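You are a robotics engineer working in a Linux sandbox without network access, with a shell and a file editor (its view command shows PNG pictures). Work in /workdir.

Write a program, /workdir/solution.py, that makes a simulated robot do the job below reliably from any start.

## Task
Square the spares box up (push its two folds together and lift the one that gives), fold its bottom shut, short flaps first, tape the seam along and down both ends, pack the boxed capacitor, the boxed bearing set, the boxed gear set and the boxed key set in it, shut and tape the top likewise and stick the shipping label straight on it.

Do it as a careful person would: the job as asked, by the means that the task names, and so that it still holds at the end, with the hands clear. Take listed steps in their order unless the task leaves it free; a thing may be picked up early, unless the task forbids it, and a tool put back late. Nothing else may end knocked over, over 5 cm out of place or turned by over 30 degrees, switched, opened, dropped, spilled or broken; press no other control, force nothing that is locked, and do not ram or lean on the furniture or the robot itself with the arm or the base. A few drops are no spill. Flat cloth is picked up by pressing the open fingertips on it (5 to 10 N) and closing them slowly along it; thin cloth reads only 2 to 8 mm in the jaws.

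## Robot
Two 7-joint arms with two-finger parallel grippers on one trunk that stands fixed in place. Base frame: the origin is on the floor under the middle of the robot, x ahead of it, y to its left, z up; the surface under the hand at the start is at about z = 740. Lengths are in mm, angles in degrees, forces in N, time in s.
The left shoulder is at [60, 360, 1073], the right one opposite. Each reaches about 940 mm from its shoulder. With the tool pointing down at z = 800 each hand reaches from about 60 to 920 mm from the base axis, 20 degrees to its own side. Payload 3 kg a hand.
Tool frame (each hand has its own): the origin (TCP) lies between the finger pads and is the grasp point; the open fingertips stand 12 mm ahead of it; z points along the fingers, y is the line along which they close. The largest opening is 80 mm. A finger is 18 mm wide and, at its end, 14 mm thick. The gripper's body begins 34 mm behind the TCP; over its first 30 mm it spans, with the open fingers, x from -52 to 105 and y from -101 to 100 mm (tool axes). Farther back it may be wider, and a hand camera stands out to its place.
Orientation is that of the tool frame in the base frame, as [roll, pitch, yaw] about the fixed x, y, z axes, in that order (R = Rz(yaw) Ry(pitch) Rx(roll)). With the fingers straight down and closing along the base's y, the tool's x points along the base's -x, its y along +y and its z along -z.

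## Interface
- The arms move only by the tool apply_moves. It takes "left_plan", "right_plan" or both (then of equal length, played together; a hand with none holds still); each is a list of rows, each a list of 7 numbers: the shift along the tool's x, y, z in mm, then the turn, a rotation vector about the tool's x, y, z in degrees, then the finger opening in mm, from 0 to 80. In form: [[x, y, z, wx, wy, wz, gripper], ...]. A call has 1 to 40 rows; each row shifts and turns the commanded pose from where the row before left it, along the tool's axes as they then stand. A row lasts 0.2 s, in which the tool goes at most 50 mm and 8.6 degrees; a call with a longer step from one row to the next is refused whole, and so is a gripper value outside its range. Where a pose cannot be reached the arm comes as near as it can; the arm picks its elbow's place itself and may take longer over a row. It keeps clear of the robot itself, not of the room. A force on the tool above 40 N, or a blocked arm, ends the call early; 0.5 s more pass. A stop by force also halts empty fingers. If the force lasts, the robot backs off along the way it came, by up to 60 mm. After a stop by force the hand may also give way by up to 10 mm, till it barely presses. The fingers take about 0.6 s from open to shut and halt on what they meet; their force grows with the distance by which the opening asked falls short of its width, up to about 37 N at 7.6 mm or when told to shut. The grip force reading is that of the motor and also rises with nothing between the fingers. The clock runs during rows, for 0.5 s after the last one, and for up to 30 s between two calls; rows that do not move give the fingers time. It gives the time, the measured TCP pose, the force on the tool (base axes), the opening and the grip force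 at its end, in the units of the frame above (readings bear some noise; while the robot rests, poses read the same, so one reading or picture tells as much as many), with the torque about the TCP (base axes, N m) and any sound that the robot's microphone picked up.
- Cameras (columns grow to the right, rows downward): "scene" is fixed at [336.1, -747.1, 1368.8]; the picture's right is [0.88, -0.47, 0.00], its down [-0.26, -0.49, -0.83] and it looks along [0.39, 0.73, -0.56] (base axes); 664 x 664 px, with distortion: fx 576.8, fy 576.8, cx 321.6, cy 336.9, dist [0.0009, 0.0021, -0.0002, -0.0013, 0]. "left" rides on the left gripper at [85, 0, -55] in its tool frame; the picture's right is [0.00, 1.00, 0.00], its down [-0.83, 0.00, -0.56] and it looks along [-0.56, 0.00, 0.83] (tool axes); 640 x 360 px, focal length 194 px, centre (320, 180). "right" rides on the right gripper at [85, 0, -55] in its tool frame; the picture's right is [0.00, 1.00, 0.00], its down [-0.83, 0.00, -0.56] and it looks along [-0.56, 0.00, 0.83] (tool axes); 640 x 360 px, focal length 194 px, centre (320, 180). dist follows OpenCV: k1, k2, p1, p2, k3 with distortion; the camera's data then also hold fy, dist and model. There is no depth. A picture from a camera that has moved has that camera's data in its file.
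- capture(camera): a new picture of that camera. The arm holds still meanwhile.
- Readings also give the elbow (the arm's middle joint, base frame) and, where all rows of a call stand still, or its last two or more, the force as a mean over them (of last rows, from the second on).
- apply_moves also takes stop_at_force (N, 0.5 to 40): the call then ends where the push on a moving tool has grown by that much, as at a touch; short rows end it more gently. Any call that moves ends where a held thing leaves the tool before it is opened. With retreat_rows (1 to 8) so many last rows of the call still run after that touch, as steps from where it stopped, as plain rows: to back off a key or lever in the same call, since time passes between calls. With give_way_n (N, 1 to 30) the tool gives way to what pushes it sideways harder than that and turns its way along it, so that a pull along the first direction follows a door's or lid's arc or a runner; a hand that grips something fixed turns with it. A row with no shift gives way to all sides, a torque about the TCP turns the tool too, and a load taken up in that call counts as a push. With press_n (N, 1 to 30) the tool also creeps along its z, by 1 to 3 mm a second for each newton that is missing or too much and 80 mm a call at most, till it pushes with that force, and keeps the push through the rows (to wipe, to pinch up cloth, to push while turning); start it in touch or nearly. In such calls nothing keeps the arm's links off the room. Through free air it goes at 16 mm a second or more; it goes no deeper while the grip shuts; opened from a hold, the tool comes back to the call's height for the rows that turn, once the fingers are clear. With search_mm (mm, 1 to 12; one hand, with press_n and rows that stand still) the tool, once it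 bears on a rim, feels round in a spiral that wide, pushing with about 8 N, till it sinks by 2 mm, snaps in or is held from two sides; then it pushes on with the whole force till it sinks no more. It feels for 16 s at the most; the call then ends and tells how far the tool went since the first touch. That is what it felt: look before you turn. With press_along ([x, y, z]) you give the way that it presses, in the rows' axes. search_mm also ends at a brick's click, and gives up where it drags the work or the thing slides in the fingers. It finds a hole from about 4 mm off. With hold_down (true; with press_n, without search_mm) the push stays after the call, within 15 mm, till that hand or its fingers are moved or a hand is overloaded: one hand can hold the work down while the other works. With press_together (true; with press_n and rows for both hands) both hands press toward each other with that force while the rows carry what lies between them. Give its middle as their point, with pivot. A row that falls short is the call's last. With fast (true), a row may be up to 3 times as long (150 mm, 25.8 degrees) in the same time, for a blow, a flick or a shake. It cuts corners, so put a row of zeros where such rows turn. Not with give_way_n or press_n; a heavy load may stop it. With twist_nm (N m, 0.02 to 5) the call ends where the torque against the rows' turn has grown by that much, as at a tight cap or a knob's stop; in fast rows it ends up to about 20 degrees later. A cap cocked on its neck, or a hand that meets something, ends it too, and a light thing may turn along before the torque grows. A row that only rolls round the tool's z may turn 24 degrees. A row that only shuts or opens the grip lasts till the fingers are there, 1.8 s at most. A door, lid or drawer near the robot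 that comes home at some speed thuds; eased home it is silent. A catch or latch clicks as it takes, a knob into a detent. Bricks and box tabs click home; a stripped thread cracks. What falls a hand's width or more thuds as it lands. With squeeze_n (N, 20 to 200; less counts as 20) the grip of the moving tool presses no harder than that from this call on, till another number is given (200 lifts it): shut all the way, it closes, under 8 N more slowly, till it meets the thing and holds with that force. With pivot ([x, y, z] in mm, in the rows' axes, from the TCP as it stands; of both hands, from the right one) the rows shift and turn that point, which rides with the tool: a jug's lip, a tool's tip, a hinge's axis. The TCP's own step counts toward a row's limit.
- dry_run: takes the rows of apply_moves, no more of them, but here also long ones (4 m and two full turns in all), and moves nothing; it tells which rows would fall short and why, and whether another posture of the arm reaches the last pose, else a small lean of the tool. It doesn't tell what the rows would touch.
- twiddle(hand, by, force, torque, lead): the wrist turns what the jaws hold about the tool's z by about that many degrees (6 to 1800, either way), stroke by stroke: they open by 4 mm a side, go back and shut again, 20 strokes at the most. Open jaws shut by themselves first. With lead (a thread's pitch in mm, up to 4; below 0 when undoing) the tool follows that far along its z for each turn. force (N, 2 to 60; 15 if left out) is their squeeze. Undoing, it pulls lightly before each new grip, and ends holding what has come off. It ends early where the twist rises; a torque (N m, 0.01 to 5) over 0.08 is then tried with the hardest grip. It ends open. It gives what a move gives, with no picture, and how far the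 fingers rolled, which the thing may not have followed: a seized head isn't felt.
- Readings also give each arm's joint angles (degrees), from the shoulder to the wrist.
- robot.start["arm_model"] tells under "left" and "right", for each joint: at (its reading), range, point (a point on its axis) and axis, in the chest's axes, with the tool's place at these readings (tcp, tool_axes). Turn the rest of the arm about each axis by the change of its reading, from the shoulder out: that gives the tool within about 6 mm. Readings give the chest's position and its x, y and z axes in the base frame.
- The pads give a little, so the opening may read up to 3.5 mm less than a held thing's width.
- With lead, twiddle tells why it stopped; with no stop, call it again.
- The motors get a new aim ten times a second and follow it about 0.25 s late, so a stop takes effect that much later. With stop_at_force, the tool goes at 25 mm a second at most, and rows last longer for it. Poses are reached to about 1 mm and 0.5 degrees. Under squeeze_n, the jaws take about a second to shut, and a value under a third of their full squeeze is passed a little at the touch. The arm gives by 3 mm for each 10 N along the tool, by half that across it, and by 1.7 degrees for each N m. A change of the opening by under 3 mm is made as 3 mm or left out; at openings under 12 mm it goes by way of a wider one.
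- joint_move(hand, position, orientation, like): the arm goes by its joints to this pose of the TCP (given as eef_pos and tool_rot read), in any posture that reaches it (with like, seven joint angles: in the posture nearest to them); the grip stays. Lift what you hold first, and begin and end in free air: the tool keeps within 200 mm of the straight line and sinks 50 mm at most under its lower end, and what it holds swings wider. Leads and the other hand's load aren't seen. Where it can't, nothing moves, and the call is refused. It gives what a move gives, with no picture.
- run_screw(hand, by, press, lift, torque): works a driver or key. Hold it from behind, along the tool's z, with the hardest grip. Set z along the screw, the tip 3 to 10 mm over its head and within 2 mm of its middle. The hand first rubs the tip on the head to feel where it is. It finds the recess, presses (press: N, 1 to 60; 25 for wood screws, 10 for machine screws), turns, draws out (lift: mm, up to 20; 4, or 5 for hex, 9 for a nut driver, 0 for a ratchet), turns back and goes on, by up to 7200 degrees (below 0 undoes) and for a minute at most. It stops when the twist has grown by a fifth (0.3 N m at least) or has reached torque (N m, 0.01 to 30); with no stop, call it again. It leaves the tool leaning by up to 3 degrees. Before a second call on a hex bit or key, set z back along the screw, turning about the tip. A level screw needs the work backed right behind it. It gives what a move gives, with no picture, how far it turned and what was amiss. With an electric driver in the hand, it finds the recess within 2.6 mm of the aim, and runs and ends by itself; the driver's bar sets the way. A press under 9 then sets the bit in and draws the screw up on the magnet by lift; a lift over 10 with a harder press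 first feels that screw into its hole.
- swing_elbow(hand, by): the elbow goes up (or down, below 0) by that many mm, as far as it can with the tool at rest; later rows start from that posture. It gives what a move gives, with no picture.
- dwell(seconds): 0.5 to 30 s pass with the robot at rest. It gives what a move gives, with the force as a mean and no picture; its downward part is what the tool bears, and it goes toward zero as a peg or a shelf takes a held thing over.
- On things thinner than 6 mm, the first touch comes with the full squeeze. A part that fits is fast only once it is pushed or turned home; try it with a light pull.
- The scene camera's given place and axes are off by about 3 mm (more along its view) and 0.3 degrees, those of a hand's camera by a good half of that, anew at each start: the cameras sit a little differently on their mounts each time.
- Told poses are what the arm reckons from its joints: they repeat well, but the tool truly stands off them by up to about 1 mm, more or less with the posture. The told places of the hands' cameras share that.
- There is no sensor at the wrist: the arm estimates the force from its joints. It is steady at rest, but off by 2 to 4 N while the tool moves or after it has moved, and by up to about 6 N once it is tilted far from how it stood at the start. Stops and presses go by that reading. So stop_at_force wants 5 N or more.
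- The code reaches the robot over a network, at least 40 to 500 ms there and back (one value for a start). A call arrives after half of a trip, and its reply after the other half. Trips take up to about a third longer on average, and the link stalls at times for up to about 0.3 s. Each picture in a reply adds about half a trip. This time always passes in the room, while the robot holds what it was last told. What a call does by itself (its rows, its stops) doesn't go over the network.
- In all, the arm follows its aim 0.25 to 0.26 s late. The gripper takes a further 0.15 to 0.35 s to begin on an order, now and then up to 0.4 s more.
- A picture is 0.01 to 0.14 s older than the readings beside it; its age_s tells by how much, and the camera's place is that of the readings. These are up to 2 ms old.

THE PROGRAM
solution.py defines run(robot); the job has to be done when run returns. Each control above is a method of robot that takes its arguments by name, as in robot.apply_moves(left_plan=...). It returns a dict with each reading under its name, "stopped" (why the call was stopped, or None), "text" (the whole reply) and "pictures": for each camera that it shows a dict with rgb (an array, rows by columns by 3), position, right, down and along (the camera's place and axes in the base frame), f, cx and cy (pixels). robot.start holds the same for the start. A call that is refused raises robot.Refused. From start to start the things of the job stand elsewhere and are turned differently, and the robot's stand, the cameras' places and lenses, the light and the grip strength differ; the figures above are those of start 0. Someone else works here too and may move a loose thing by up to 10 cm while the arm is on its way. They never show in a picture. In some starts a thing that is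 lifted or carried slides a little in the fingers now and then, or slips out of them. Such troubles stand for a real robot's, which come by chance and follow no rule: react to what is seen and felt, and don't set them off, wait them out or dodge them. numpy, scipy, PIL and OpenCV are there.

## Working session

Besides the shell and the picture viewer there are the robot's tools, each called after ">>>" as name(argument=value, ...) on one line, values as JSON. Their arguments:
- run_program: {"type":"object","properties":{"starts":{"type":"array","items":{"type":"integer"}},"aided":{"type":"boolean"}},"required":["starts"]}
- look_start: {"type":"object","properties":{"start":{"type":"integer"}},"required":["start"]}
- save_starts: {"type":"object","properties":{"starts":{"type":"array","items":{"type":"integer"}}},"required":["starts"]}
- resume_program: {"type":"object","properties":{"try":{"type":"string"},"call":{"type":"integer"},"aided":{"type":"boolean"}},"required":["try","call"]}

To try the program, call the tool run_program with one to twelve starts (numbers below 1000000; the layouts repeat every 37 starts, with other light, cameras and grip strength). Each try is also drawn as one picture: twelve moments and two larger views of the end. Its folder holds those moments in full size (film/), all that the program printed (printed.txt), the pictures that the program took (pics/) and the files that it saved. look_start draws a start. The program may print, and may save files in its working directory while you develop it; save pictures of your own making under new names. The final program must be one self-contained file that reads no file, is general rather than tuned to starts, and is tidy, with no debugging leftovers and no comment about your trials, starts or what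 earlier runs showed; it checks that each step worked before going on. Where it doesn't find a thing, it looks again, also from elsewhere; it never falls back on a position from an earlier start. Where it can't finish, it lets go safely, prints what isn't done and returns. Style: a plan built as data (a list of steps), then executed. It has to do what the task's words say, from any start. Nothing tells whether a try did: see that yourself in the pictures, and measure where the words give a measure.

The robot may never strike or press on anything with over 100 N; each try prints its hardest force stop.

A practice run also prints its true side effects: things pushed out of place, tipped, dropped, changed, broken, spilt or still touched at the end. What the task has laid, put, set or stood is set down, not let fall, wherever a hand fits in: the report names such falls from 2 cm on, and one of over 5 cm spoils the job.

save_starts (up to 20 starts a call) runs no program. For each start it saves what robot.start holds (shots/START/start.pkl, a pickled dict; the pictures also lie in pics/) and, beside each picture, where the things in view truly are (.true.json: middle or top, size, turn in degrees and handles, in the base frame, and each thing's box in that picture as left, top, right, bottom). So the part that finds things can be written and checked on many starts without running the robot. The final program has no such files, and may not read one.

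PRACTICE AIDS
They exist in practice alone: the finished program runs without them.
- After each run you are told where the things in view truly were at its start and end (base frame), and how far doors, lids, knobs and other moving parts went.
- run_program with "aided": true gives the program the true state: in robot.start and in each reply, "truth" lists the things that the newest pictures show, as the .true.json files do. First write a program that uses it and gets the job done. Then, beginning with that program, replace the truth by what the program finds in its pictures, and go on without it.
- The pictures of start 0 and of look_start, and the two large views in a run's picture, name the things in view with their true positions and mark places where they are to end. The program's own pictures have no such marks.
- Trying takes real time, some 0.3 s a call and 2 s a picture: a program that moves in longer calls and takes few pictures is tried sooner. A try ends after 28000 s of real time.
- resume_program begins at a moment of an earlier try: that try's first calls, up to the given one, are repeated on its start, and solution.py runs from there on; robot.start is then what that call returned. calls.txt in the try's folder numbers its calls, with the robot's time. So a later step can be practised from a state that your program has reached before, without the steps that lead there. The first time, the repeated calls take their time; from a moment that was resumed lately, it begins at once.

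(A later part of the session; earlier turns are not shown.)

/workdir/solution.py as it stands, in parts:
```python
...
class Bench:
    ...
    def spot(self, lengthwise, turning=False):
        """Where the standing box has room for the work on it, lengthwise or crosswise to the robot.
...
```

```bash
cd /workdir && cat src/50_scene.py && cat src/90_plan.py && cat runs/089_start177/printed.txt
```

```text
# ---------------------------------------------------------------------------- the workbench

@dataclass(frozen=True)
class Thing:
    """Something on the table: how it looks, and where and with which hands to search for it."""
    name: str
    shape: list
    looks: object
    hands: tuple
    region: Frame
    reach: tuple
    swing: float
    footprint: tuple
    least: float


FLAT = Thing("flat box", FLAT_BOX, View.card, HANDS, Frame(630, -80, 0), (200, 300), 90, (370, 255), 0.5)
TRAY = Thing("picking board", BOARD, View.card, ("left",), Frame(670, 290, 0), (220, 220), 90, BOARD_SIZE[:2], 0.4)
GUN = Thing("tape gun", GUN_RED, View.red, ("right",), Frame(630, -450, 0), (200, 200), 60, (307, 130), 0.45)
FEEDER = Thing("label", LABEL, View.label, HANDS, Frame(840, -290, 0), (170, 210), 50, (150, 125, 15), 0.6)


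@dataclass(frozen=True)
class Carton:
    """How a boxed part lies: its length, width and height so, and the height of what it lies on."""
    size: tuple
    foot: float

    @property
    def shape(self):
        return cuboid(*self.size[:2], self.foot, self.foot + self.size[2])


@dataclass(frozen=True)
class Load:
    """What a hand carries: how wide it is, give or take some play, and the waypoint at which it can be put back."""
    width: float
    home: tuple = None
    play: float = 5.0


class Bench:
    """What is known about the table and the things on it."""

    def __init__(self, robot):
        self.arms = Arms(robot)
        self.edge = None
        self.places = {}
        self.box, self.stance, self.form = None, LYING, Form(0)
        self.station, self.views = None, []
        self.gun_home, self.gun_leeway, self.weakness = None, 32.0, 0.0
        self.loads, self.neighbours, self.handled, self.stowed = {}, [], set(), set()

    @property
    def mid(self):
        return self.stance.mid(self.form)

    def holds(self, hand):
        return hand in self.loads and abs(self.arms.width(hand) + 1 - self.loads[hand].width) < self.loads[hand].play

    def clearance(self, hand, waypoint, joints):
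        """How far a hand at a waypoint and its forearm stay from the standing box, the feeder and the shelf."""
        forearm = np.linspace(*self.arms.models[hand].forward(joints)[3][3:5], 5)
        middles = np.vstack([waypoint[0] + HAND[:, :3] @ waypoint[1].T, forearm])
        gaps = []
        for frame, shape in ((self.box, self.stance.shape(self.form)), (self.places[FEEDER.name], FEEDER_BODY),
                             (Frame(self.edge, 0, 0), SHELF)):
            balls, corners = frame.local(middles), np.vstack(shape)
            beyond = np.maximum(np.maximum(balls - corners.max(axis=0), corners.min(axis=0) - balls), 0)
            gaps.append(np.linalg.norm(beyond, axis=1) - np.r_[HAND[:, 3], np.full(5, FOREARM)])
        return np.min(gaps)

    def easiest(self, hand, options):
        """Of some (waypoint, cost), the waypoint that suits the arm and keeps clear best, and its clearance."""
        rated = []
        for waypoint, cost in options:
            joints, effort = self.arms.models[hand].posture([waypoint], [waypoint], np.inf)
            clearance = self.clearance(hand, waypoint, joints)
            rated.append((waypoint, clearance, -effort - 10 * max(0, effort - 4) - cost - max(0, 15 - clearance)))
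        return best(rated)[:2]

    def take(self, hand, name, way, load, squeeze):
        """Lead the open hand through some waypoints and shut it on a thing."""
        if self.arms.go(hand, *way, step=5, stop_at_force=9):
            raise Trouble(f"the hand met the {name} instead of taking it")
        self.arms.grip([hand], 0, squeeze_n=squeeze)
        self.loads[hand] = load
        if not self.holds(hand):
            raise Trouble(f"the hand missed the {name}")

    def release(self, hand, gap):
        self.arms.grip([hand], min(80, self.loads[hand].width + gap), squeeze_n=200)
        del self.loads[hand]

    def put_back(self, hand):
        """Set what a hand carries down where it belongs, and draw the hand clear."""
        arms, home = self.arms, self.loads[hand].home
        arms.go(hand, shifted(home, 150 * Z), spin=6, step=35)
        arms.go(hand, shifted(home, 25 * Z), step=20)
        arms.go(hand, shifted(home, -4 * Z), step=3, stop_at_force=8)
        self.release(hand, 30)
        arms.go(hand, backed(home, 70), step=20)

    def carry_back(self, hand):
        home = self.loads[hand].home
        self.arms.travel({hand: reachable(hand, raised(home, 400))}, ahead=lambda _: [home])
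        self.put_back(hand)

    def views_from(self, x, y, height):
        """Pictures from both hands, with their cameras toward the robot."""
        goals = {hand: (np.array([x, y + SIDE[hand] * 240, TABLE + height]), tool(-Z, -X), 80) for hand in HANDS}
        return dict(zip(HANDS, self.arms.peer(goals)))

    def views_of(self, frame, height, hands=HANDS):
        """Pictures of a place from its left and from its right."""
        self.views = self.arms.peer({hand: (frame.at(up=height) + SIDE[hand] * 125 * Y - 25 * X, tool(-Z, SIDE[hand] * Y), 80)
                                     for hand in hands})
        return self.views

    def search(self, things):
        """Find things from high up, from one place after the other until all are seen."""
        for x, y in LOOKOUTS:
            views = self.views_from(x, y, 410)
            self.edge = self.edge or np.mean([table_edge(view) for view in views.values()])
            self.arms.rear = self.edge + SHELF[0, 0]
            for thing in list(things):
                evidence = [(views[hand], thing.looks(views[hand])) for hand in thing.hands]
                frame, quality = fit(evidence, thing.shape, thing.region, thing.reach, thing.swing, 12)
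                if quality > thing.least:
                    self.places[thing.name] = frame
                    things = [other for other in things if other is not thing]
            if not things:
                return
        raise Trouble("not found: " + ", ".join(thing.name for thing in things))

    def see(self, thing, hand, path):
        """Look closely at a thing. For a place of it, path gives the waypoint to look from and those that follow."""
        for _ in range(4):
            guess = self.places[thing.name]
            first, *rest = path(guess)
            evidence = [(view, thing.looks(view)) for view in self.arms.peer({hand: first}, ahead=lambda _: rest)]
            frame, quality = fit(evidence, thing.shape, guess, (120, 120), 45, 8)
            if quality < thing.least:
                self.search([thing])
                continue
            self.places[thing.name] = frame = refine(evidence, lambda: thing.shape, frame, spacing=5)[0]
            if frame.distance(guess) < 20 and abs(frame.yaw - guess.yaw) < 12:
                return frame
        raise Trouble(f"the {thing.name} is not to be seen")

    def find_part(self, view, part, least):
        """The carton and its place that fit a view best, or None. It may lie on any face, on or off the board."""
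        (length, width, height), board, found = part.size, self.places[TRAY.name], [(None, least)]
        for blob in blobs(view, view.tinted(part.colour), 35, 50)[:5]:
            if (span("left", blob, -Z) > 860 or self.box.holds(blob, 2 * HALF_LONG + 40, 2 * HALF_WIDE + 20)
                    or self.places[GUN.name].holds(blob, *GUN.footprint)):
                continue
            foot = BOARD_SIZE[2] * board.holds(blob, BOARD_SIZE[0] + 20, BOARD_SIZE[1] + 20)
            images = [view.carton(part.colour, by_card) for by_card in {True, foot > 0}]
            for image, size, yaw in product(images, (part.size, (length, height, width), (width, height, length)), (0, 90)):
                carton, evidence = Carton(size, foot), [(view, image)]
                place, sharpness = fit(evidence, carton.shape, Frame(*blob[:2], yaw), (40, 40), 45, 7)
                place, _, quality = refine(evidence, lambda: carton.shape, place, spacing=4)
                found.append(((carton, place), sharpness * quality * (1 if size == part.size else 0.85)))
        return best(found)[0]

    def see_part(self, part, stance):
        """Search for a boxed part, then look at it and its neighbours from the waypoint that stance gives for it.

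        One that is nowhere on the table may have slipped into the box.
        """
        board, others = self.places[TRAY.name], [other for other in PARTS if other not in self.stowed | {part}]
        self.stowed.discard(part)
        for x, y, height in ((board.x - 60, board.y, 190), (board.x - 90, board.y, 340), (470, 230, 380), (520, -20, 380)):
            goal, guess = (np.array([x, y, TABLE + height]), tool(-Z, -X), 80), None
            for _ in range(4):
                view, = self.arms.peer({"left": goal})
                found = self.find_part(view, part, 0.36 if guess else 0.15)
                if not found:
                    break
                self.neighbours = [neighbour for neighbour in (self.find_part(view, other, 0.25) for other in others)
                                   if neighbour and neighbour[1].distance(found[1]) > 25]
                if guess and found[1].distance(guess) < 25:
                    return found
                goal, guess = stance(*found), found[1]
        self.stowed.add(part)
        raise Trouble(f"the {part.name} is not to be seen")

    def room(self, points):
        """How far some points stay from the neighbours of the part that was seen last, as seen from above."""
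        return min((np.linalg.norm(np.maximum(2 * np.abs(place.local(point)[:2]) - carton.size[:2], 0)) / 2
                    for point in points for carton, place in self.neighbours), default=np.inf)

    def see_flat_box(self):
        """Look at the flat box; u comes to point from the fold that lies on the table to the other."""
        for _ in range(3):
            guess = self.places[FLAT.name]
            views = self.views_of(guess, CLEAR)
            evidence = [(view, view.card()) for view in views]
            box, quality = fit(evidence, FLAT_BOX, guess, (130, 130), 90, 14)
            if quality < FLAT.least:
                self.search([FLAT])
                continue
            box = refine(evidence, lambda: FLAT_BOX, box)[0]
            self.places[FLAT.name] = self.box = box.moved(by=180 * (slot_side(views, box) < 0)).facing(-90, 360)
            if box.distance(guess) < 50:
                return self.box
        raise Trouble("the flat box is not to be seen")

    def see_box(self, hands=HANDS, stance=None, **angles):
        """Look at the opened box.

        The keywords give the angles to try for what has changed in its form, and a new stance that it may be in.
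        """
        forms = [replace(Form() if stance else self.form, **dict(zip(angles, values))) for values in product(*angles.values())]
        states = [(stance or self.stance, form) for form in forms] + [(self.stance, self.form)] * bool(stance)
        for _ in range(3):
            guess = self.box
            evidence = [(view, view.card()) for view in self.views_of(guess, 370, hands)]
            found = []
            for search in ((24, 9, 6), (130, 90, 14)):
                found += [match(evidence, *state, guess, *search) for state in states]
                *state, quality = best(found)
                if quality > 0.55:
                    break
            if quality < 0.48:
                break
            self.box, self.stance, self.form = state
            if self.box.distance(guess) < 50:
                return self.form
        raise Trouble("the box is not where, or not as, it should be")

    def watch_box(self, hand):
        """See with one hand whether the box is still where it was, and park that hand."""
        box, form = self.box, self.form
        self.see_box([hand])
        self.form = form
        if self.box.distance(box) < 9 and abs(self.box.yaw - box.yaw) < 4:
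            self.box = box
        self.arms.park(hand)

    def roomiest(self, x, yaws, oblongs, work, keep_free=(), turns=(0,)):
        """A place for the box, if possible at x and the first of some yaws, with room and within easy reach.

        oblongs (length, width) about the box have to be free, also while it passes through some turns.
        work lists (hand, place of the TCP, direction of the fingers) about it.
        """
        things = np.vstack([self.places[thing.name].place(border(*thing.footprint)) for thing in (TRAY, GUN, FEEDER)])
        obstacles = np.vstack([things, *keep_free])
        halves = np.array(oblongs)[:, None] / 2

        def merit(frame):
            rooms = np.min([(np.abs(frame.moved(by=angle).local(obstacles)[:, :2]) - halves).max(axis=2).min(axis=0)
                            for angle in turns], axis=0)
            room, collision = rooms.min(), -min(rooms[:len(things)].min(), 0)
            overhang = self.edge - frame.place(rectangle(2 * HALF_LONG, 2 * HALF_WIDE, 0))[:, 0].min()
            strain = 0.0
            for hand, place, fingers in work:
                position, fingers = frame.place(place), unit(frame.place(fingers) - frame.at())
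                length, wrist = span(hand, position, fingers), (position - 207 * fingers)[:2]
                strain += (max(length - FAR, NEAR - length, 0) + max(190 - np.linalg.norm(wrist), 0) + 0.01 * length
                           + 0.5 * max(wrist[0] + 80 - self.arms.rear, 0) * (wrist[1] < SHELF[1, 1]))
            return (0.4 * min(room, 45) + 3 * min(room - 8, 0) - 3 * collision - strain
                    - 0.5 * max(overhang + 12, 0) - 0.1 * abs(frame.x - x) - 0.3 * abs(frame.yaw - yaws[0]))

        xs = max(self.edge + 65, 500) + np.arange(0, 170, 15)
        return max((Frame(*values) for values in product(xs, range(-270, 170, 15), yaws)), key=merit)

    def flat_spot(self, box):
        """Where the flat box can be pushed open and stood up, turned toward that as far as it can be at one go."""
        yaw = box.yaw + np.clip(-90 - box.yaw, -80, 80)
        work = [("left", (-47, -170, 150), (0, 4, -1)), ("left", (-92, 77, 250), -Z)] if yaw == -90 else [("left", Z, -Z)]
        return self.roomiest(590, [yaw], [(380, 255), (440, 100)], work, turns=steps(box.yaw - yaw, 0, 15))

    def spot(self, lengthwise, turning=False):
        """Where the standing box has room for the work on it, lengthwise or crosswise to the robot.

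        The bottom is taped where there is room for turning the box over, unless that cramps the arm at the near end.
        """
        if not lengthwise:
            work = [("left", (-92, 77, 250), -Z), ("right", (92, -77, 250), -Z)]
            return self.roomiest(560, [-90], [(300, 200), (420, 60)], work)
        mid, weak, yaws = self.mid, self.weakness, [0, -5, -10, -15]
        near_end = -262 - 24 * weak, 0, mid + 190 - 50 * weak
        work = [("right", (207, 0, mid + 195), Y), ("right", near_end, Y),
                ("left", (20, 57, mid + 60), (0, -2, -3)), ("left", (0, 48, mid + 150), -Z)]
        if self.stance == BOTTOM_UP:
            roomy = self.roomiest(600, yaws, [(290, 170), (150, 400)], work)
            cramped = span("right", roomy.place(near_end), roomy.v) < NEAR - 5
            return self.roomiest(600, yaws, [(290, 170)], work) if cramped and not turning else roomy
        peeling = self.places[FEEDER.name].place(border(180, 145, -140, 42))
        return self.roomiest(600, yaws, [(250, 190), (420, 60)], work + [("left", (48, -22, 120), (0, -2, -3))], [peeling])

    def spot_aside(self, point):
        """Where the folded box lets the right arm reach out to a point."""
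        x, y, _ = SHOULDER["right"] - point
        lane = Frame(*point[:2], np.degrees(np.arctan2(y, x)))
        work = [("left", (-110, 75, 150), (0, -1, -3)), ("right", (110, -75, 150), (0, 1, -3))]
        return self.roomiest(520, [0, -10, 10], [(227, 170)], work, [lane.place(border(440, width, 90)) for width in (80, 240)])

    def packing_spot(self, stray):
        gripping = [self.places[TRAY.name].place(border(BOARD_SIZE[0] + 100, BOARD_SIZE[1] + 100))]
        if stray:
            gripping += [stray.place(disc((0, 0), radius, 0)) for radius in (60, 170)]
        return self.roomiest(560, [PACKING_YAW], [(227, 170)], [("left", (17, -16, 55), (-1, 0, -4))], gripping)


def survey(bench):
    bench.search([FLAT, TRAY, GUN, FEEDER])


def is_surveyed(bench):
    return all(thing.name in bench.places for thing in (FLAT, TRAY, GUN, FEEDER))


# ---------------------------------------------------------------------------- the job

@dataclass(frozen=True)
class Step:
    """Something to do, and the look that tells whether it has been done."""
    name: str
    action: object
    check: object
    arguments: tuple = ()
    tries: int = 3


def shutting(end):
    return [
        Step(f"fold the short {end} flaps", fold_short_flaps, are_short_flaps_in),
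        Step("turn the box lengthwise", turn_box, is_turned, (True,)),
        Step(f"fold the first long {end} flap", fold_right_flap, is_right_flap_in),
        Step(f"fold the second long {end} flap", fold_left_flap, is_left_flap_in),
        Step(f"tape the {end}", tape_seam, is_taped, tries=5),
        Step("put the tape gun back", return_gun, is_gun_back, tries=5),
    ]


PLAN = [
    Step("find the things", survey, is_surveyed),
    Step("push the box open", open_box, is_open),
    Step("stand it bottom up", stand_box, is_standing),
    Step("square it", square_box, is_square),
    *shutting("bottom"),
    Step("turn it over", turn_over, is_upright),
    Step("open it wide", open_wide, is_wide_open),
    *[Step(f"pack the {part.name}", pack, is_packed, (part,), 5) for part in PARTS],
    Step("turn the box crosswise", turn_box, is_turned, (False,)),
    *shutting("top"),
    Step("peel the label off", take_label, is_label_taken),
    Step("stick the label on", stick_label, is_labelled),
]


def get_clear(bench):
    """Draw the hands back after trouble. What they carry is put back; the label stays in the hand."""
    arms = bench.arms
    bench.loads = {hand: load for hand, load in bench.loads.items() if bench.holds(hand)}
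    empty = [hand for hand in HANDS if hand not in bench.loads and arms.is_low(hand)]
    for hand in empty:
        arms.grip([hand], max(44, arms.width(hand)), squeeze_n=200)
    for hand in HANDS:
        with suppress(Refusal):
            if hand in empty:
                arms.go(hand, backed(arms.aim[hand], 30), step=15)
            arms.rise([hand])
    for hand, load in list(bench.loads.items()):
        if load.home:
            bench.carry_back(hand)


def let_go(bench):
    """Give up with the hands empty and clear. A label that is still held goes back onto its feeder."""
    if bench.holds("right") and not bench.loads["right"].home:
        home = label_grip(bench.places[FEEDER.name], 15 - LABEL_LONG / 2, 0, LABEL_HEIGHT + 30, 46)
        bench.loads["right"] = replace(bench.loads["right"], home=home)
    with suppress(Trouble):
        get_clear(bench)


def outcome(bench, step, deed):
    """What a deed of a step returns. After trouble the hands are cleared, and it is None."""
    try:
        return bool(deed(bench, *step.arguments))
    except (Trouble, ValueError) as trouble:
        print(f"{step.name}: {trouble}")
    for _ in range(3):
        with suppress(Trouble):
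            return get_clear(bench)


def attempt(bench, step):
    """Do a step until its check is passed. A check that meets with trouble is made again."""
    for _ in range(step.tries):
        outcome(bench, step, step.action)
        verdicts = (outcome(bench, step, step.check) for _ in range(3))
        if next((verdict for verdict in verdicts if verdict is not None), False):
            return True
    return False


def run(robot):
    bench = Bench(robot)
    for index, step in enumerate(PLAN):
        if not attempt(bench, step):
            let_go(bench)
            print("Not done:", "; ".join(left.name for left in PLAN[index:]))
            return
    print("The box is packed, taped and labelled.")
Not done: turn the box lengthwise; fold the first long bottom flap; fold the second long bottom flap; tape the bottom; put the tape gun back; turn it over; open it wide; pack the capacitor; pack the bearing set; pack the gear set; pack the key set; turn the box crosswise; fold the short top flaps; turn the box lengthwise; fold the first long top flap; fold the second long top flap; tape the top; put the tape gun back; peel the label off; stick the label on
```

```bash
cd /workdir && cat dev/build.sh && ls dev && cat dev/harness.py 2>/dev/null | head -120; ls runs/089_start177; tail -60 runs/089_start177/calls.txt | cut -c1-200
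```

```text
#!/bin/bash
# build.sh final | build.sh dev [stop=99] [tries=3] [resume_run resume_step] [extra.py]
cd /workdir; cat src/*.py > solution.py
if [ "$1" != final ]; then
  cat dev/harness.py >> solution.py
  R=None; [ -n "$4" ] && [ "$4" != - ] && R="('$4',$5)" && python3 -c "
import pickle,glob; d=(glob.glob('/workdir/runs/$4')+glob.glob('/workdir/runs/$4_*'))[0]; print('resume',d.split('/')[-1],'call',pickle.load(open(d+'/state_$5.pkl','rb'))['n'])"
  echo "DEV_STOP=${2:-99}; DEV_TRIES=${3:-3}; DEV_RESUME=$R" >> solution.py
  [ -n "$6" ] && cat $6 >> solution.py
fi
python3 -c "import ast;ast.parse(open('solution.py').read())"; python3 -m pyflakes solution.py 2>/dev/null | head
__pycache__
build.sh
data.py
dy.pkl
ed.py
ends.py
ev.sh
far.py
geo.py
gunexp.py
guns.py
harness.py
kin.py
layout.py
layouts.pkl
lib.py
log.sh
mlabel.py
mock.py
packed.py
pic.py
room.py
shelf.py
show.py
spots.py
strays.py
sync.py
tl.sh
tr.py
trace.py
verify.py
vis.py
vw.py
wall.py
x.py


# ======== DEV HARNESS
import pickle as _pk, glob as _glob, sys as _sys, json as _json
np.set_printoptions(precision=1,suppress=True,linewidth=200)
_T={}
class _Proxy:
    def __init__(s,robot,n,start):
        s._r=robot; s.n=n; s.start=start; s.Refused=robot.Refused; s.t=0; s.log=open('log.txt','w'); s.raw=open('raw.pkl','wb')
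    def __getattr__(s,name):
        f=getattr(s._r,name)
        def call(**kw):
            try: r=f(**kw)
            except s.Refused as e:
                s.log.write(f'REFUSED {name} {e}\n'); s.log.flush(); print('   refused',name,str(e)[:120]); raise
            s.n+=1; s.t=r.get('time',s.t)
            if name=='capture' and s.t!=getattr(s,'__dict__').get('tt'): _T.clear(); s.tt=s.t
            for t in r.get('truth',[]): _T[t['name'].replace('spares box ','')]=t
            who=[]; fr=_sys._getframe(1)
            while fr and len(who)<4:
                if fr.f_code.co_name not in('move','go','both','<lambda>','<dictcomp>','<listcomp>'): who.append(f'{fr.f_code.co_name}:{fr.f_lineno}')
                fr=fr.f_back
            L=f"{s.n} t{s.t} {name} {'<'.join(who[:3])}"
            if name=='capture':
                L+=' '+kw['camera']
                if 'truth' in r: _pk.dump(dict(_T),open(f'truth_{s.n}.pkl','wb'))
            elif 'left_eef_pos' in r:
                L+=''.join(f" | {h[0]} {np.array(r[h+'_eef_pos'])} F{np.array(r[h+'_ft_force'])} w{r[h+'_width']}" for h in HANDS)
            if 'left_eef_pos' in r: _pk.dump((s.n,kw,{k:v for k,v in r.items() if k!='pictures'}),s.raw); s.raw.flush()
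            ex=[l for l in r['text'].split('\n') if l and not l.startswith(('time','left_','right_','chest','left joints','right joints','hardest','stops so far'))] if name!='capture' else []
            if r.get('stopped'): L+=f" STOP {r['stopped']}"
            s.log.write(L+''.join('\n      >> '+l[:300] for l in ex)+'\n'); s.log.flush()
            return r
        return call
def _truth(bench):
    t=_T.get('spares box')
    if not t or bench.box is None: return ''
    g=lambda n:round(_T.get(n,{}).get('now',-99)); a=t['yaw']; cor=_T.get('left wall',{}).get('now',90)
    c=Frame(*t['centre'][:2],a); s=-1 if bench.stance==UPRIGHT else 1
    c=c.moved(76.75*cos(cor),0 if bench.stance==LYING else s*76.75*sin(cor)); e='top' if bench.stance==UPRIGHT else 'bottom'
    return f"e{np.array([bench.box.x-c.x,bench.box.y-c.y,wrap(bench.box.yaw-a,180)])} {np.round(astuple(bench.form)).astype(int)}/{cor} {[g(f'{w} {e} flap') for w in('left','right','front','back')]}".replace('  ',' ').replace(', ',' ')
_fit,_refine=fit,refine
def fit(*a,**k):
    r=_fit(*a,**k); _ROBOT.log.write(f'      fit {np.array(astuple(r[0]))} q{r[1]:.2f}\n'); return r
def refine(*a,**k):
    r=_refine(*a,**k); _ROBOT.log.write(f'      fit refined {np.array(astuple(r[0]))} {r[1]} q{r[2]:.2f}\n'); return r
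def run(robot):
    global _ROBOT
    first=0
    if DEV_RESUME:
        d=(_glob.glob(f'/workdir/runs/{DEV_RESUME[0]}')+_glob.glob(f'/workdir/runs/{DEV_RESUME[0]}_*'))[0]; st=_pk.load(open(f'{d}/state_{DEV_RESUME[1]}.pkl','rb')); first=DEV_RESUME[1]
        _ROBOT=_Proxy(robot,st['n'],st['start']); bench=Bench(_ROBOT); bench.arms.aim=st['aim']; bench.arms.reply=st['reply']
        def back(v): return Load(*v[1:]) if isinstance(v,tuple) and v[:1]==('Load',) else globals()[v[0]](*v[1:]) if isinstance(v,tuple) and v[:1] in(('Frame',),('Form',),('Stance',)) else Frame(*v[1:]) if isinstance(v,tuple) and v[:1]==('F',) else {k:back(x) for k,x in v.items()} if isinstance(v,dict) else v
        bench.__dict__.update(back(st['bench'])); bench.arms.rear=(bench.edge or np.inf)+505
        for k,v in st.get('sets',{}).items(): setattr(bench,k,{p for p in PARTS if p.name in v})
        if 'form' not in st['bench']: bench.stance,bench.form=BOTTOM_UP,Form(90,65)
    else:
        _ROBOT=_Proxy(robot,0,robot.start); bench=Bench(_ROBOT)
    def flat(v): return (type(v).__name__,*astuple(v)) if isinstance(v,(Frame,Form,Stance,Load)) else {k:flat(x) for k,x in v.items()} if isinstance(v,dict) else v
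    def save(i):
      with suppress(Exception): _pk.dump(dict(n=_ROBOT.n,start=dict(_ROBOT.start),aim=bench.arms.aim,reply=dict(bench.arms.reply),bench=flat({k:v for k,v in bench.__dict__.items() if k not in("arms","views","neighbours","handled","stowed")}),sets={k:[p.name for p in getattr(bench,k)] for k in("handled","stowed")}),open(f'state_{i}.pkl','wb'))
    for i,step in enumerate(PLAN):
        if i<first: continue
        save(i)
        if i>=DEV_STOP: break
        _ROBOT.log.write(f'== {i} {step.name}\n'); n0=_ROBOT.n
        ok=attempt(bench,replace(step,tries=min(step.tries,DEV_TRIES)))
        L=f'{i}@{n0} {step.name[:14]} t{_ROBOT.t:.0f} '+_truth(bench); open('steps.txt','a').write(L+'\n')
        if not ok: let_go(bench); print('FAILED',L); return
    save(len(PLAN)); print('end',L)
calls.txt
film
film.png
pics
printed.txt
solution.py
29 70.8 s apply_moves
30 72.2 s apply_moves
31 74.7 s apply_moves
32 76.7 s apply_moves
33 83.1 s apply_moves
34 84.7 s apply_moves
35 86.8 s apply_moves
36 89.8 s apply_moves
37 90.1 s capture
38 90.5 s capture
39 93.2 s apply_moves
40 96.0 s apply_moves
41 98.0 s apply_moves
42 103.5 s apply_moves
43 106.5 s apply_moves
44 108.3 s apply_moves
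45 109.5 s apply_moves
46 111.3 s apply_moves
47 111.6 s capture
48 112.0 s capture
49 116.5 s apply_moves
50 117.9 s apply_moves
51 122.2 s apply_moves
52 138.0 s dwell
53 140.2 s apply_moves
54 141.2 s apply_moves
55 143.6 s joint_move
56 147.3 s apply_moves
57 147.6 s capture
58 148.1 s capture
59 151.4 s apply_moves
60 154.2 s apply_moves
61 156.4 s apply_moves
62 157.4 s apply_moves
63 161.9 s apply_moves
64 163.9 s apply_moves
65 165.1 s apply_moves
66 168.3 s apply_moves
67 168.6 s capture
68 169.0 s capture
69 174.9 s apply_moves
70 177.5 s apply_moves
71 179.7 s apply_moves
72 180.7 s apply_moves
73 185.2 s apply_moves
74 187.0 s apply_moves
75 188.2 s apply_moves
76 191.6 s apply_moves
77 191.9 s capture
78 192.3 s capture
79 198.3 s apply_moves
80 201.1 s apply_moves
81 203.3 s apply_moves
82 204.2 s apply_moves
83 208.8 s apply_moves
84 210.8 s apply_moves
85 212.1 s apply_moves
86 215.3 s apply_moves
87 215.6 s capture
88 216.0 s capture
```

```bash
cd /workdir && cat src/70_flaps.py src/75_tape.py
```

```text
# ---------------------------------------------------------------------------- folding

def arc(start, end, radius, clearance):
    """Places (inward, up) from a hinge for a fingertip that folds its flap through some angles."""
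    return [(radius * sin(angle) - clearance * cos(angle), radius * cos(angle) + clearance * sin(angle))
            for angle in steps(start, end, 10)]


def fold_short_flaps(bench):
    """Fold both short flaps at once, well past level, so that they spring back less."""
    arms, box = bench.arms, bench.box.facing(-90)

    def tip(hand, inward, up):
        outward = -SIDE[hand] * box.u
        point = box.at(up=bench.mid + SHORT_HINGE + up) + outward * (HALF_LONG - inward)
        return tips_at(point, leaning(outward, 48), -box.v, 0)

    arms.travel_both(lambda hand: tip(hand, -60, 110))
    arms.both(lambda hand: [tip(hand, -36, 45)], step=25)
    arms.both(lambda hand: [tip(hand, *place) for place in arc(-15, 116, 42, 10)], step=10, rest=2)
    arms.wait(15)
    arms.both(lambda hand: [tip(hand, 20, 40), tip(hand, -10, 110)], step=25)


def are_short_flaps_in(bench):
    return bench.see_box(short=(0, 65)).short > 22


def long_flap_tip(bench, hand, inward, up, lean=55, opening=50):
    """The waypoint of a hand at a place (inward, up) from the hinge of the long flap on its side."""
    outward = SIDE[hand] * bench.box.v
    point = bench.box.at(up=bench.mid + LONG_HINGE + up) + outward * (HALF_WIDE - inward)
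    return tips_at(point, leaning(outward, lean), outward, opening)


def fold_right_flap(bench):
    """Hold both short flaps down with the open left hand and fold the first long flap over them."""
    arms, left, right = bench.arms, *(partial(long_flap_tip, bench, hand) for hand in HANDS)
    arms.travel({"left": left(27, 110, 0, 80), "right": right(-70, 130)})
    arms.move({"left": [left(27, 40, 0, 80)], "right": [right(-50, 58)]}, step=25)
    arms.go("left", left(27, -10, 0, 80), step=8)
    arms.go("left", left(27, -27, 0, 80), step=4)
    arms.go("right", *[right(*place) for place in arc(-25, 85, 58, 9)], step=6, rest=2)
    arms.go("left", left(27, 110, 0, 80), step=25)
    arms.go("right", right(10, 50), right(-30, 130), step=25)


def is_right_flap_in(bench):
    return bench.see_box(short=(85,), right=(5, 45)).right > 30


def fold_left_flap(bench):
    """Back the box with the left hand, hold it by pressing the first long flap shut, and fold the second one."""
    arms, left = bench.arms, partial(long_flap_tip, bench, "left")
    right = partial(long_flap_tip, bench, "right", lean=10)
    arms.travel({"left": left(-70, 130), "right": right(35, 110)})
    arms.move({"left": [left(-50, 58), left(-25, 15)], "right": [right(35, 80), right(35, 60)]}, step=25)
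    arms.go("left", left(-12, 8), step=6)
    arms.go("right", right(35, 12), step=8)
    arms.go("right", right(35, -3), step=3, rest=2)
    arms.go("left", left(-25, 30), *[left(*place) for place in arc(-10, 85, 58, 9)], left(50, 8), step=6, rest=10)
    arms.move({"left": [left(10, 50), left(-30, 130)], "right": [right(20, 60), right(-30, 130)]}, step=25)


def is_left_flap_in(bench):
    return bench.see_box(short=(85,), right=(50,), left=(5, 28, 50)).left > 37


# ---------------------------------------------------------------------------- taping

def gun_grip(gun, lift=0.0, ahead=0.0, opening=None):
    return gun.at(GUN_GRIP[0] + ahead, GUN_GRIP[1], GUN_MID - 2 + lift), tool(-Z, -gun.u), opening


def resting_place(bench, gun):
    """Where the gun goes after use: where it lay, or just beside that if the hand needs the room for the label."""
    feeder = bench.places[FEEDER.name]
    along, across, _ = feeder.local(gun.at(*GUN_HUB))
    shift = np.clip(across + 95, 0, bench.gun_leeway) * (along > -280)
    bench.gun_leeway -= shift
    return Frame(*(gun.at() - shift * feeder.v)[:2], gun.yaw)


def take_gun(bench):
    """Grip the handle right behind the roll, where the gun's weight twists it least."""
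    gun = bench.see(GUN, "right", lambda gun: [gun_grip(gun, 130, 20, 80), gun_grip(gun)])
    bench.gun_home = bench.gun_home or resting_place(bench, gun)
    bench.arms.go("right", gun_grip(gun, 55, -8, 56), step=25)
    bench.take("right", GUN.name, [gun_grip(gun, 0, -8), gun_grip(gun, 0, 1)],
               Load(HANDLE_WIDTH, gun_grip(bench.gun_home)), 200)


def handle_pixels(arms):
    """How wide the held gun's handle looks; it grows as the handle rises toward the camera."""
    red = arms.look("right").red()[170] > 0.5
    return max(1, sum(np.minimum.accumulate(half).sum() for half in (red[320:], red[319::-1])))


def match_gun(views, near):
    """Place, tumble and quality of the gun that fits some views best, near a point."""
    starts = [Frame(*near[:2], yaw) for yaw in (0, 90, 180, 270)]
    evidence = [(view, view.red()) for view in views]
    place, quality = best(fit(evidence, GUN_RED, start, (130, 130), 45, 9) for start in starts)
    if quality > 0.55:
        return refine(evidence, lambda: GUN_RED, place)[0].moved(*GUN_HUB), ON_ITS_SIDE, quality
    evidence, found = [(view, view.gun()) for view in views], []
    tumbles = [Tumble(roll, pitch, 3) for roll, pitch in product((0, 90, 180, -90), (-10, 15, 45))]
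    guesses = [(tumble, *fit(evidence, tumble.shape, start.moved(60), (110, 110), 45, 14))
               for tumble, start in product(tumbles, starts)]
    for tumble, place, _ in sorted(guesses, key=lambda guess: -guess[-1])[:6]:
        place, angles, quality = refine(evidence, lambda *angles: Tumble(*angles).shape, place, astuple(tumble), 7)
        tumble = Tumble(*angles)
        found.append((place, tumble, quality * fit(evidence, tumble.shape, place, (0, 0), 0, 2)[1]))
    return best(found)


def find_fallen_gun(bench):
    """Search the table for the gun's red, and look at that from the two sides on which the box hides least of it."""
    def reds(view):
        return [blob for blob in blobs(view, view.red(), 50, 900)
                if -30 < blob[0] - bench.edge < 700 and -680 < blob[1] < 200 and not bench.box.holds(blob, 200, 130)]

    def hindrance(view, blob):
        sight = np.linspace(blob, view.points(view.pixels(blob), bench.mid + REACH_OF_FLAPS), 10)
        return sum(bench.box.holds(point, 260, 190) for point in sight)

    for x, y in LOOKOUTS:
        lookout = bench.views_from(x, y, 410)["right"]
        for blob in reds(lookout)[:1]:
            views = bench.views_of(Frame(*blob[:2], 0), 350)[::-1] + [lookout]
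            views = sorted(views, key=partial(hindrance, blob=blob))[:2]
            place, tumble, quality = match_gun(views, (reds(views[0]) + [blob])[0])
            if quality > 0.2:
                bench.arms.park("left")
                return place, tumble
    raise Trouble("the tape gun is not to be seen")


def roll_holds(bench, place, tumble):
    """Ways to get hold of the fallen gun's roll, with their costs: shut fingers on its top, or open ones astride it."""
    roll, face = place.place(tumble.place(np.vstack(GUN_ROLL))), turn(Z, place.yaw) @ tumble.axes[:, 2]
    away, inward = unit(place.at() - bench.box.at()), unit((SHOULDER["right"] - place.at()) * (1, 1, 0))
    top = roll[roll[:, 2] > roll[:, 2].max() - 4]
    middle, rim = top.mean(axis=0), top[np.argmax(top @ inward)]
    holds = [(tips_at(middle, leaning(away, 15), away, 0), 0)]
    holds += [(tips_at((middle + 2 * rim) / 3, leaning(inward, lean), -inward, 0), 3) for lean in (25, 35, 45, 55)]
    if abs(face[2]) < 0.4:
        near = unit(np.cross(face, Z) * (np.cross(face, Z) @ inward))
        holds += [(backed(tips_at(roll.mean(axis=0), leaning(near, lean), -near), 30, 80), lean - 45) for lean in (0, 15)]
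    return holds


def drag_gun(bench, place, tumble):
    """Draw the fallen gun toward easy reach, off the box and the feeder. If the box bars the way, it goes aside first."""
    def comfort(spot):
        return (min(spot.distance(bench.box), 330) + min(spot.distance(bench.places[FEEDER.name]), 200)
                - 2 * max(span("right", spot.at(up=50), -Z) - 560, 0) - 0.3 * spot.distance(bench.gun_home))

    arms, (hold, clearance) = bench.arms, bench.easiest("right", roll_holds(bench, place, tumble))
    if clearance < 0 and shove_box(bench, bench.spot_aside(place.at())):
        return
    if clearance < -15:
        raise Trouble("the way to the tape gun is barred")
    way = max((replace(place, yaw=yaw).moved(130) for yaw in range(0, 360, 15)), key=comfort).at() - place.at()
    astride = hold[2] > 0
    arms.travel({"right": reachable("right", shifted(hold, 50 * Z, hold[2]))})
    with suppress(Refusal):
        arms.go("right", shifted(hold, 25 * Z), shifted(hold, 0 if astride else -20 * Z), step=4, stop_at_force=10)
    if astride:
        arms.grip(["right"], 0, squeeze_n=200)
    start = shifted(arms.aim["right"], (5 if astride else -4) * Z)
    arms.go("right", shifted(start, 0.03 * way), shifted(start, way), step=8)
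    arms.grip(["right"], hold[2])
    arms.go("right", shifted(start, way + 50 * Z), step=15)


def right_gun(bench, place, tumble):
    """Take the fallen gun by its handle and set it down at its place, a quarter turn nearer to its proper side."""
    nose, left, up = (turn(Z, place.yaw) @ tumble.axes).T
    along = -42 if up[2] > 0.8 else -62
    handle = place.place(tumble.place((along, GUN_GRIP[1], GUN_MID)))
    inward, options = unit((SHOULDER["right"] - handle) * (1, 1, 0)), []
    for lean in (0, 15, 30):
        fingers = leaning(inward, lean)
        axes = tool(fingers - nose * (fingers @ nose), -nose)
        options.append((raised((handle, axes, None), 16 + 42 * abs(axes[2, 1])), lean / 3))
    grip, clearance = bench.easiest("right", options)
    if clearance < -5 or span("right", grip[0], grip[1][:, 2]) > FAR + 15:
        return drag_gun(bench, place, tumble)
    quarter = round(np.degrees(np.arctan2(-grip[1][:, 2] @ left, -grip[1][:, 2] @ np.cross(nose, left))) / 90) % 4
    tilt, height, nearer = ((0, GUN_MID, 0), (-38, 52, 0), (78, 94, 70), (38, 80, 0))[quarter]
    home = bench.gun_home
    lay = home.at(along - nearer, GUN_GRIP[1], height), turn(home.u, tilt) @ tool(-Z, -home.u), None
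    try:
        bench.arms.travel({"right": backed(grip, 70, (HANDLE_WIDTH, HANDLE_HEIGHT)[quarter % 2] + 32)})
    except Refusal:
        return drag_gun(bench, place, tumble)
    bench.take("right", GUN.name, [grip], Load((HANDLE_WIDTH + HANDLE_HEIGHT) / 2, lay, 15), 200)
    bench.arms.go("right", reachable("right", shifted(grip, 120 * Z)), step=15)
    bench.carry_back("right")


def return_gun(bench):
    """If the gun has left the hand on its way, fetch it and lay it on its side again."""
    for _ in range(8):
        if not bench.gun_home:
            return
        place, tumble = find_fallen_gun(bench)
        gun = place.moved(-GUN_HUB[0], -GUN_HUB[1]).facing(bench.gun_home.yaw, 360)
        if tumble == ON_ITS_SIDE and gun.distance(bench.gun_home) < 30 and abs(gun.yaw - bench.gun_home.yaw) < 15:
            bench.places[GUN.name], bench.gun_home = gun, None
        else:
            right_gun(bench, place, tumble)
    if bench.gun_home:
        raise Trouble("the tape gun does not come to lie on its side")


def is_gun_back(bench):
    return bench.gun_home is None


class Strip:
    """One strip of tape: up the far end, along the seam and down the near end of the box.

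    The right hand leads the gun's roller a little into the card, and the arm's give makes the pressure.
    The left hand holds the long flaps shut. A weak grip holds the gun flatter at the near end, where the push
    would else twist it out of the jaws.
    """

    END, TOP = HALF_LONG + CARD + ROLLER, LONG_HINGE + CARD + ROLLER
    STEEP, SHALLOW = 100, 36
    LEVER = np.array([GUN_GRIP[0] - GUN_ROLLER[0], GUN_ROLLER[1] - GUN_GRIP[1], 0.0])

    def __init__(self, bench):
        self.arms, self.box, self.mid = bench.arms, bench.box.facing(0), bench.mid
        self.aside = self.box.at(60, -300, CLEAR), tool(self.box.v, -self.box.u), None
        self.lead, self.droop, self.flat = np.zeros(3), 0.0, self.SHALLOW - 16 * bench.weakness
        self.unloaded, self.started = None, False

    def roller(self, along, up, pitch):
        axes = tool(self.box.v, Z * sin(pitch) - self.box.u * cos(pitch))
        return self.box.at(along, 0, self.mid + up) + self.lead - axes @ self.LEVER, axes @ turn(Y, -self.droop), None

    def roll(self, *places, **options):
        """Lead the roller through places. At the end of its reach the arm may fall a little short."""
        path = [self.roller(*place) for place in places]
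        try:
            self.arms.go("right", *path, **options)
        except Refusal:
            if pieces(self.arms.pose("right"), path[-1], 9, 4) > 1:
                raise

    def hover(self, *places):
        """Move free of the card, and note what the arm feels there."""
        self.roll(*places, step=6, rest=2)
        self.unloaded = self.arms.force("right")

    def lay(self, places, normal, push, give):
        """Roll through places, leading the roller so deep that it pushes with a force (give is in mm per N).

        Where the handle begins to prise the jaws apart, the roller pushes as hard as the grip allows.
        Tape is heard to come off the roll at every second place at least; where it is not, the push is raised.
        """
        arms, felt, silent = self.arms, 0.0, 1
        for place in places:
            silent += 1
            for _ in range(7 if felt < push / 2 else 2 if silent < 2 else 4):
                width = arms.width("right")
                self.roll(place, step=6, rest=3)
                if arms.heard("rip"):
                    self.started, silent = True, 0
                felt, prised = (arms.force("right") - self.unloaded) @ normal, arms.width("right") > width + 0.25
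                firm = prised or felt > 0.78 * push
                push += 0.8 * (silent > 1 and firm and not prised)
                self.lead -= normal * np.clip((push - felt) * give, -4, 4)
                if firm and silent < 2:
                    break
            if (felt < 1.5 and not prised) or abs(self.lead @ normal) > 28:
                raise Trouble("the roller does not bear on the box")

    def astride(self, up, across=0.0, opening=None):
        return tips_at(self.box.at(-60, across, self.mid + LID + up), leaning(-self.box.u, 10), -self.box.u, opening)

    def beside(self, up, along=20.0, across=57.0):
        return tips_at(self.box.at(along, across, self.mid + LID + up), leaning(self.box.v, 33), self.box.v, 70)

    def shut_flaps(self):
        self.arms.travel({"left": self.astride(110, opening=78), "right": parked("right")})
        self.arms.go("left", self.astride(28), step=15)
        self.arms.go("left", self.astride(14, opening=60), step=5)
        self.arms.go("left", self.astride(-3), step=3)

    def bring_gun(self):
        """Take the gun to the far end, and make up for what its nose has sunk in the jaws by then."""
        arms = self.arms
        level = handle_pixels(arms)
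        arms.go("right", shifted(arms.aim["right"], 150 * Z), step=15)
        arms.go("right", self.aside, self.roller(150, 105, self.STEEP - 8), spin=6, step=30)
        self.droop = CAMERA_ELEVATION * (1 - level / handle_pixels(arms))
        if abs(self.droop) > 24:
            raise Trouble("the tape gun has turned in the hand")
        self.roll((150, 105, self.STEEP - 8), (143, 25, self.STEEP), spin=6, step=30)

    def far_end(self):
        self.hover((self.END + 10, 9, self.STEEP))
        self.lay([(self.END, up, self.STEEP) for up in steps(9, 46, 13)], self.box.u, 5.3, 1.0)
        self.hover((self.END + 4, 56, self.STEEP), (self.END + 4, self.TOP + 7, self.STEEP),
                   (HALF_LONG + 3, self.TOP + 7, self.STEEP))
        if not self.started:
            raise Trouble("the tape does not take")

    def seam(self):
        def places(*alongs):
            return [(along, self.TOP, np.interp(along, [-95, 60], [self.SHALLOW, self.STEEP])) for along in alongs]

        self.lay(places(HALF_LONG + 3, 90, 65), Z, 8, 0.35)
        self.arms.go("left", self.astride(30), self.astride(40, 120), self.beside(40, 0, 100), self.beside(15), step=25)
        self.arms.go("left", self.beside(-3), step=4, rest=2)
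        self.lead = Z * self.lead[2]
        self.lay(places(*steps(45, -106, 20)), Z, 7, 0.4)

    def near_end(self):
        self.roll((-106, self.TOP + 8, self.SHALLOW), (-self.END - 12, self.TOP + 8, self.SHALLOW), step=6)
        self.lead += 4 * Z
        self.hover((-self.END - 12, self.TOP, self.flat), (-self.END - 12, 45, self.flat))
        self.lay([(-self.END, up, self.flat) for up in steps(45, 13, 12)], -self.box.u, 5.3, 1.0)

    def cut(self):
        """Draw the gun away and tip it, so that the tape parts on its blade."""
        self.roll((-self.END - 12, 13, self.flat), step=5)
        self.lead *= 0
        self.roll((-150, 25, 45), (-155, 70, 48), step=20)

    def withdraw(self):
        arms = self.arms
        position, axes, _ = arms.aim["right"]
        low = self.mid + 140 - self.box.local(position + axes @ self.LEVER)[2]
        arms.go("right", shifted(arms.aim["right"], max(0, low) * Z), step=25)
        arms.go("left", shifted(arms.aim["left"], 45 * Z), self.beside(120, 0, 200), step=30)
        arms.go("right", self.aside, spin=6, step=35)


def tape_seam(bench):
    if bench.gun_home:
        return_gun(bench)
        bench.see_box()
    shove_box(bench, bench.station)
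    strip = Strip(bench)
    strip.shut_flaps()
    take_gun(bench)
    try:
        for stage in (strip.bring_gun, strip.far_end, strip.seam, strip.near_end, strip.cut):
            stage()
    finally:
        strip.withdraw()
    bench.put_back("right")
    bench.places[GUN.name], bench.gun_home = bench.gun_home, None


def is_taped(bench):
    """Tape shows on both sides of the seam, all along it and well down both ends."""
    arms, lid = bench.arms, bench.mid + LID
    bench.see_box(short=(90,), right=(55, 90), left=(55, 90))
    box = bench.box.facing(0)
    for hand, other in (HANDS, HANDS[::-1]):
        end = -SIDE[hand] * (HALF_LONG + CARD)
        arms.park(other)
        view, = arms.peer({hand: (box.at(1.3 * end, SIDE[hand] * 15, lid + 115), tool(-Z, end * box.u), 80)})
        line = [(along, lid) for along in steps(0, 0.95 * end, 10)] + [(end, lid - down) for down in steps(10, 40, 5)]
        warmth = view.read(view.warmth, box.place([
            [(along, across, up) for across in (-10, 10, -48, 48)] for along, up in line]))
        if not np.nanmin(warmth[:, :2].mean(axis=1)) > np.nanmedian(warmth[:, 2:]) + 0.22:
            return False
    arms.park(hand)
    return True
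```

```bash
cd /workdir && cat > /tmp/extra_turn.py <<'EOF'
_is_turned=is_turned
def is_turned2(bench,lengthwise):
    r=_is_turned(bench,lengthwise)
    f=lambda a:np.array(astuple(a))
    print('turned',r,'box',f(bench.box),'station',f(bench.station),'replanned',f(bench.spot(lengthwise)),'weak',round(bench.weakness,2),'mid',round(bench.mid,1),bench.form)
    return r
PLAN=[replace(s,check=is_turned2) if s.check is _is_turned else s for s in PLAN]
EOF
dev/build.sh dev 6 3 - - /tmp/extra_turn.py; tail -3 solution.py
```

```text
    print('turned',r,'box',f(bench.box),'station',f(bench.station),'replanned',f(bench.spot(lengthwise)),'weak',round(bench.weakness,2),'mid',round(bench.mid,1),bench.form)
    return r
PLAN=[replace(s,check=is_turned2) if s.check is _is_turned else s for s in PLAN]
```

>>> run_program(starts=[177])

```text
start 177: the program ran to its end; ended at 194 s after 79 calls; force stops 0; side effects: none; picture: runs/090_start177/film.png
truly, at the start (base frame, mm): spares box middle [574.0, -10.0, 742.0], turned -98.0 degrees; boxed capacitor middle [738.0, 399.0, 767.0], turned -154.0 degrees; spares box inside top [530.0, -3.0, 818.0], turned -98.0 degrees; boxed bearing set middle [646.0, 355.0, 766.0], turned -149.0 degrees; boxed gear set middle [787.0, 306.0, 769.0], turned -159.0 degrees; boxed key set middle [700.0, 253.0, 765.0], turned -143.0 degrees; shipping label middle [859.0, -299.0, 815.0], turned -82.0 degrees; spares box back wall middle [553.0, -158.0, 751.0], turned to 178.0 degrees (shut 90.0, open 0.0); spares box back top flap middle [641.0, -171.0, 751.0], turned to 0.0 degrees (shut 90.0, open 0.0); spares box back bottom flap middle [465.0, -146.0, 751.0], turned to 0.0 degrees (shut 90.0, open 0.0);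 spares box front top flap middle [662.0, -22.0, 742.0], turned to 0.0 degrees (shut 90.0, open 0.0); spares box left wall middle [579.0, 25.0, 748.0], turned to 2.0 degrees (shut 90.0, open 0.0); spares box left top flap middle [663.0, 13.0, 748.0], turned to 0.0 degrees (shut 90.0, open 0.0); spares box front bottom flap middle [486.0, 3.0, 742.0], turned to 0.0 degrees (shut 90.0, open 0.0); spares box left bottom flap middle [494.0, 37.0, 748.0], turned to 0.0 degrees (shut 90.0, open 0.0); red tape gun middle [630.0, -432.0, 769.0], turned 14.0 degrees
truly, at the end (base frame, mm): spares box middle [617.0, -137.0, 866.0], turned -5.0 degrees; boxed capacitor middle [738.0, 399.0, 767.0], turned -154.0 degrees; spares box inside top [624.0, -61.0, 911.0], turned -5.0 degrees; boxed bearing set middle [646.0, 355.0, 766.0], turned -149.0 degrees; boxed gear set middle [787.0, 306.0, 769.0], turned -159.0 degrees; boxed key set middle [700.0, 253.0, 765.0], turned -143.0 degrees; shipping label middle [859.0, -299.0, 815.0], turned -82.0 degrees; spares box front bottom flap middle [617.0, -137.0, 955.0], turned to -0.2 degrees (shut 90.0, open 0.0); spares box back bottom flap middle [627.0, 16.0, 955.0], turned to -0.3 degrees (shut 90.0, open 0.0); spares box left bottom flap middle [546.0, -53.0, 927.0], turned to 68.8 degrees (shut 90.0, open 0.0); spares box right bottom flap middle [698.0, -68.0, 927.0], turned to 68.4 degrees (shut 90.0, open 0.0); spares box back wall middle [627.0, 16.0, 866.0], turned to 88.8 degrees (shut 90.0, open 0.0); spares box left wall middle [511.0, -51.0, 866.0], turned to 91.2 degrees (shut 90.0, open 0.0); spares box right wall middle [734.0, -70.0, 866.0], turned to 91.2 degrees (shut 90.0, open 0.0); spares box back top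 flap middle [627.0, 15.0, 778.0], turned to 1.2 degrees (shut 90.0, open 0.0); spares box front top flap middle [617.0, -137.0, 778.0], turned to 0.1 degrees (shut 90.0, open 0.0)
truly, parts that move: spares box back wall turns from 90 (shut) to 0 (open) degrees: 178 at the start, 45.9 to 178 on the way, 88.8 at the end; spares box back top flap turns from 90 (shut) to 0 (open) degrees: 0 at the start, 0 to 1.2 on the way, 1.2 at the end; spares box back bottom flap turns from 90 (shut) to 0 (open) degrees: 0 at the start, -8.7 to 0.5 on the way, -0.3 at the end; spares box front top flap turns from 90 (shut) to 0 (open) degrees: 0 at the start, 0 to 0.3 on the way, 0.1 at the end; spares box left wall turns from 90 (shut) to 0 (open) degrees: 2 at the start, 2 to 134.1 on the way, 91.2 at the end; spares box left top flap turns from 90 (shut) to 0 (open) degrees: 0 at the start, 0 to 0 on the way, 0 at the end; spares box front bottom flap turns from 90 (shut) to 0 (open) degrees: 0 at the start, -0.4 to 0.1 on the way, -0.2 at the end; spares box left bottom flap turns from 90 (shut) to 0 (open) degrees: 0 at the start, -2 to 115.2 on the way, 68.8 at the end
turned False box [591.9 -60.1 -16.7] station [591. -60. -15.] replanned [621. -60.  -5.] weak 0.08 mid 126.0 Form(corner=np.float64(88.54338908078171), short=np.float64(62.56796893927563), right=np.float64(3.048796251395956), left=np.float64(2.030025708481172))
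turned True box [622.  -61.9  -5.9] station [621. -60.  -5.] replanned [621. -60.  -5.] weak 0.1 mid 126.0 Form(corner=np.float64(90.55653477664406), short=np.float64(62.56796893927563), right=np.float64(4.126594514769057), left=np.float64(2.0563308830239233))
end 5@59 turn the box l t193
```

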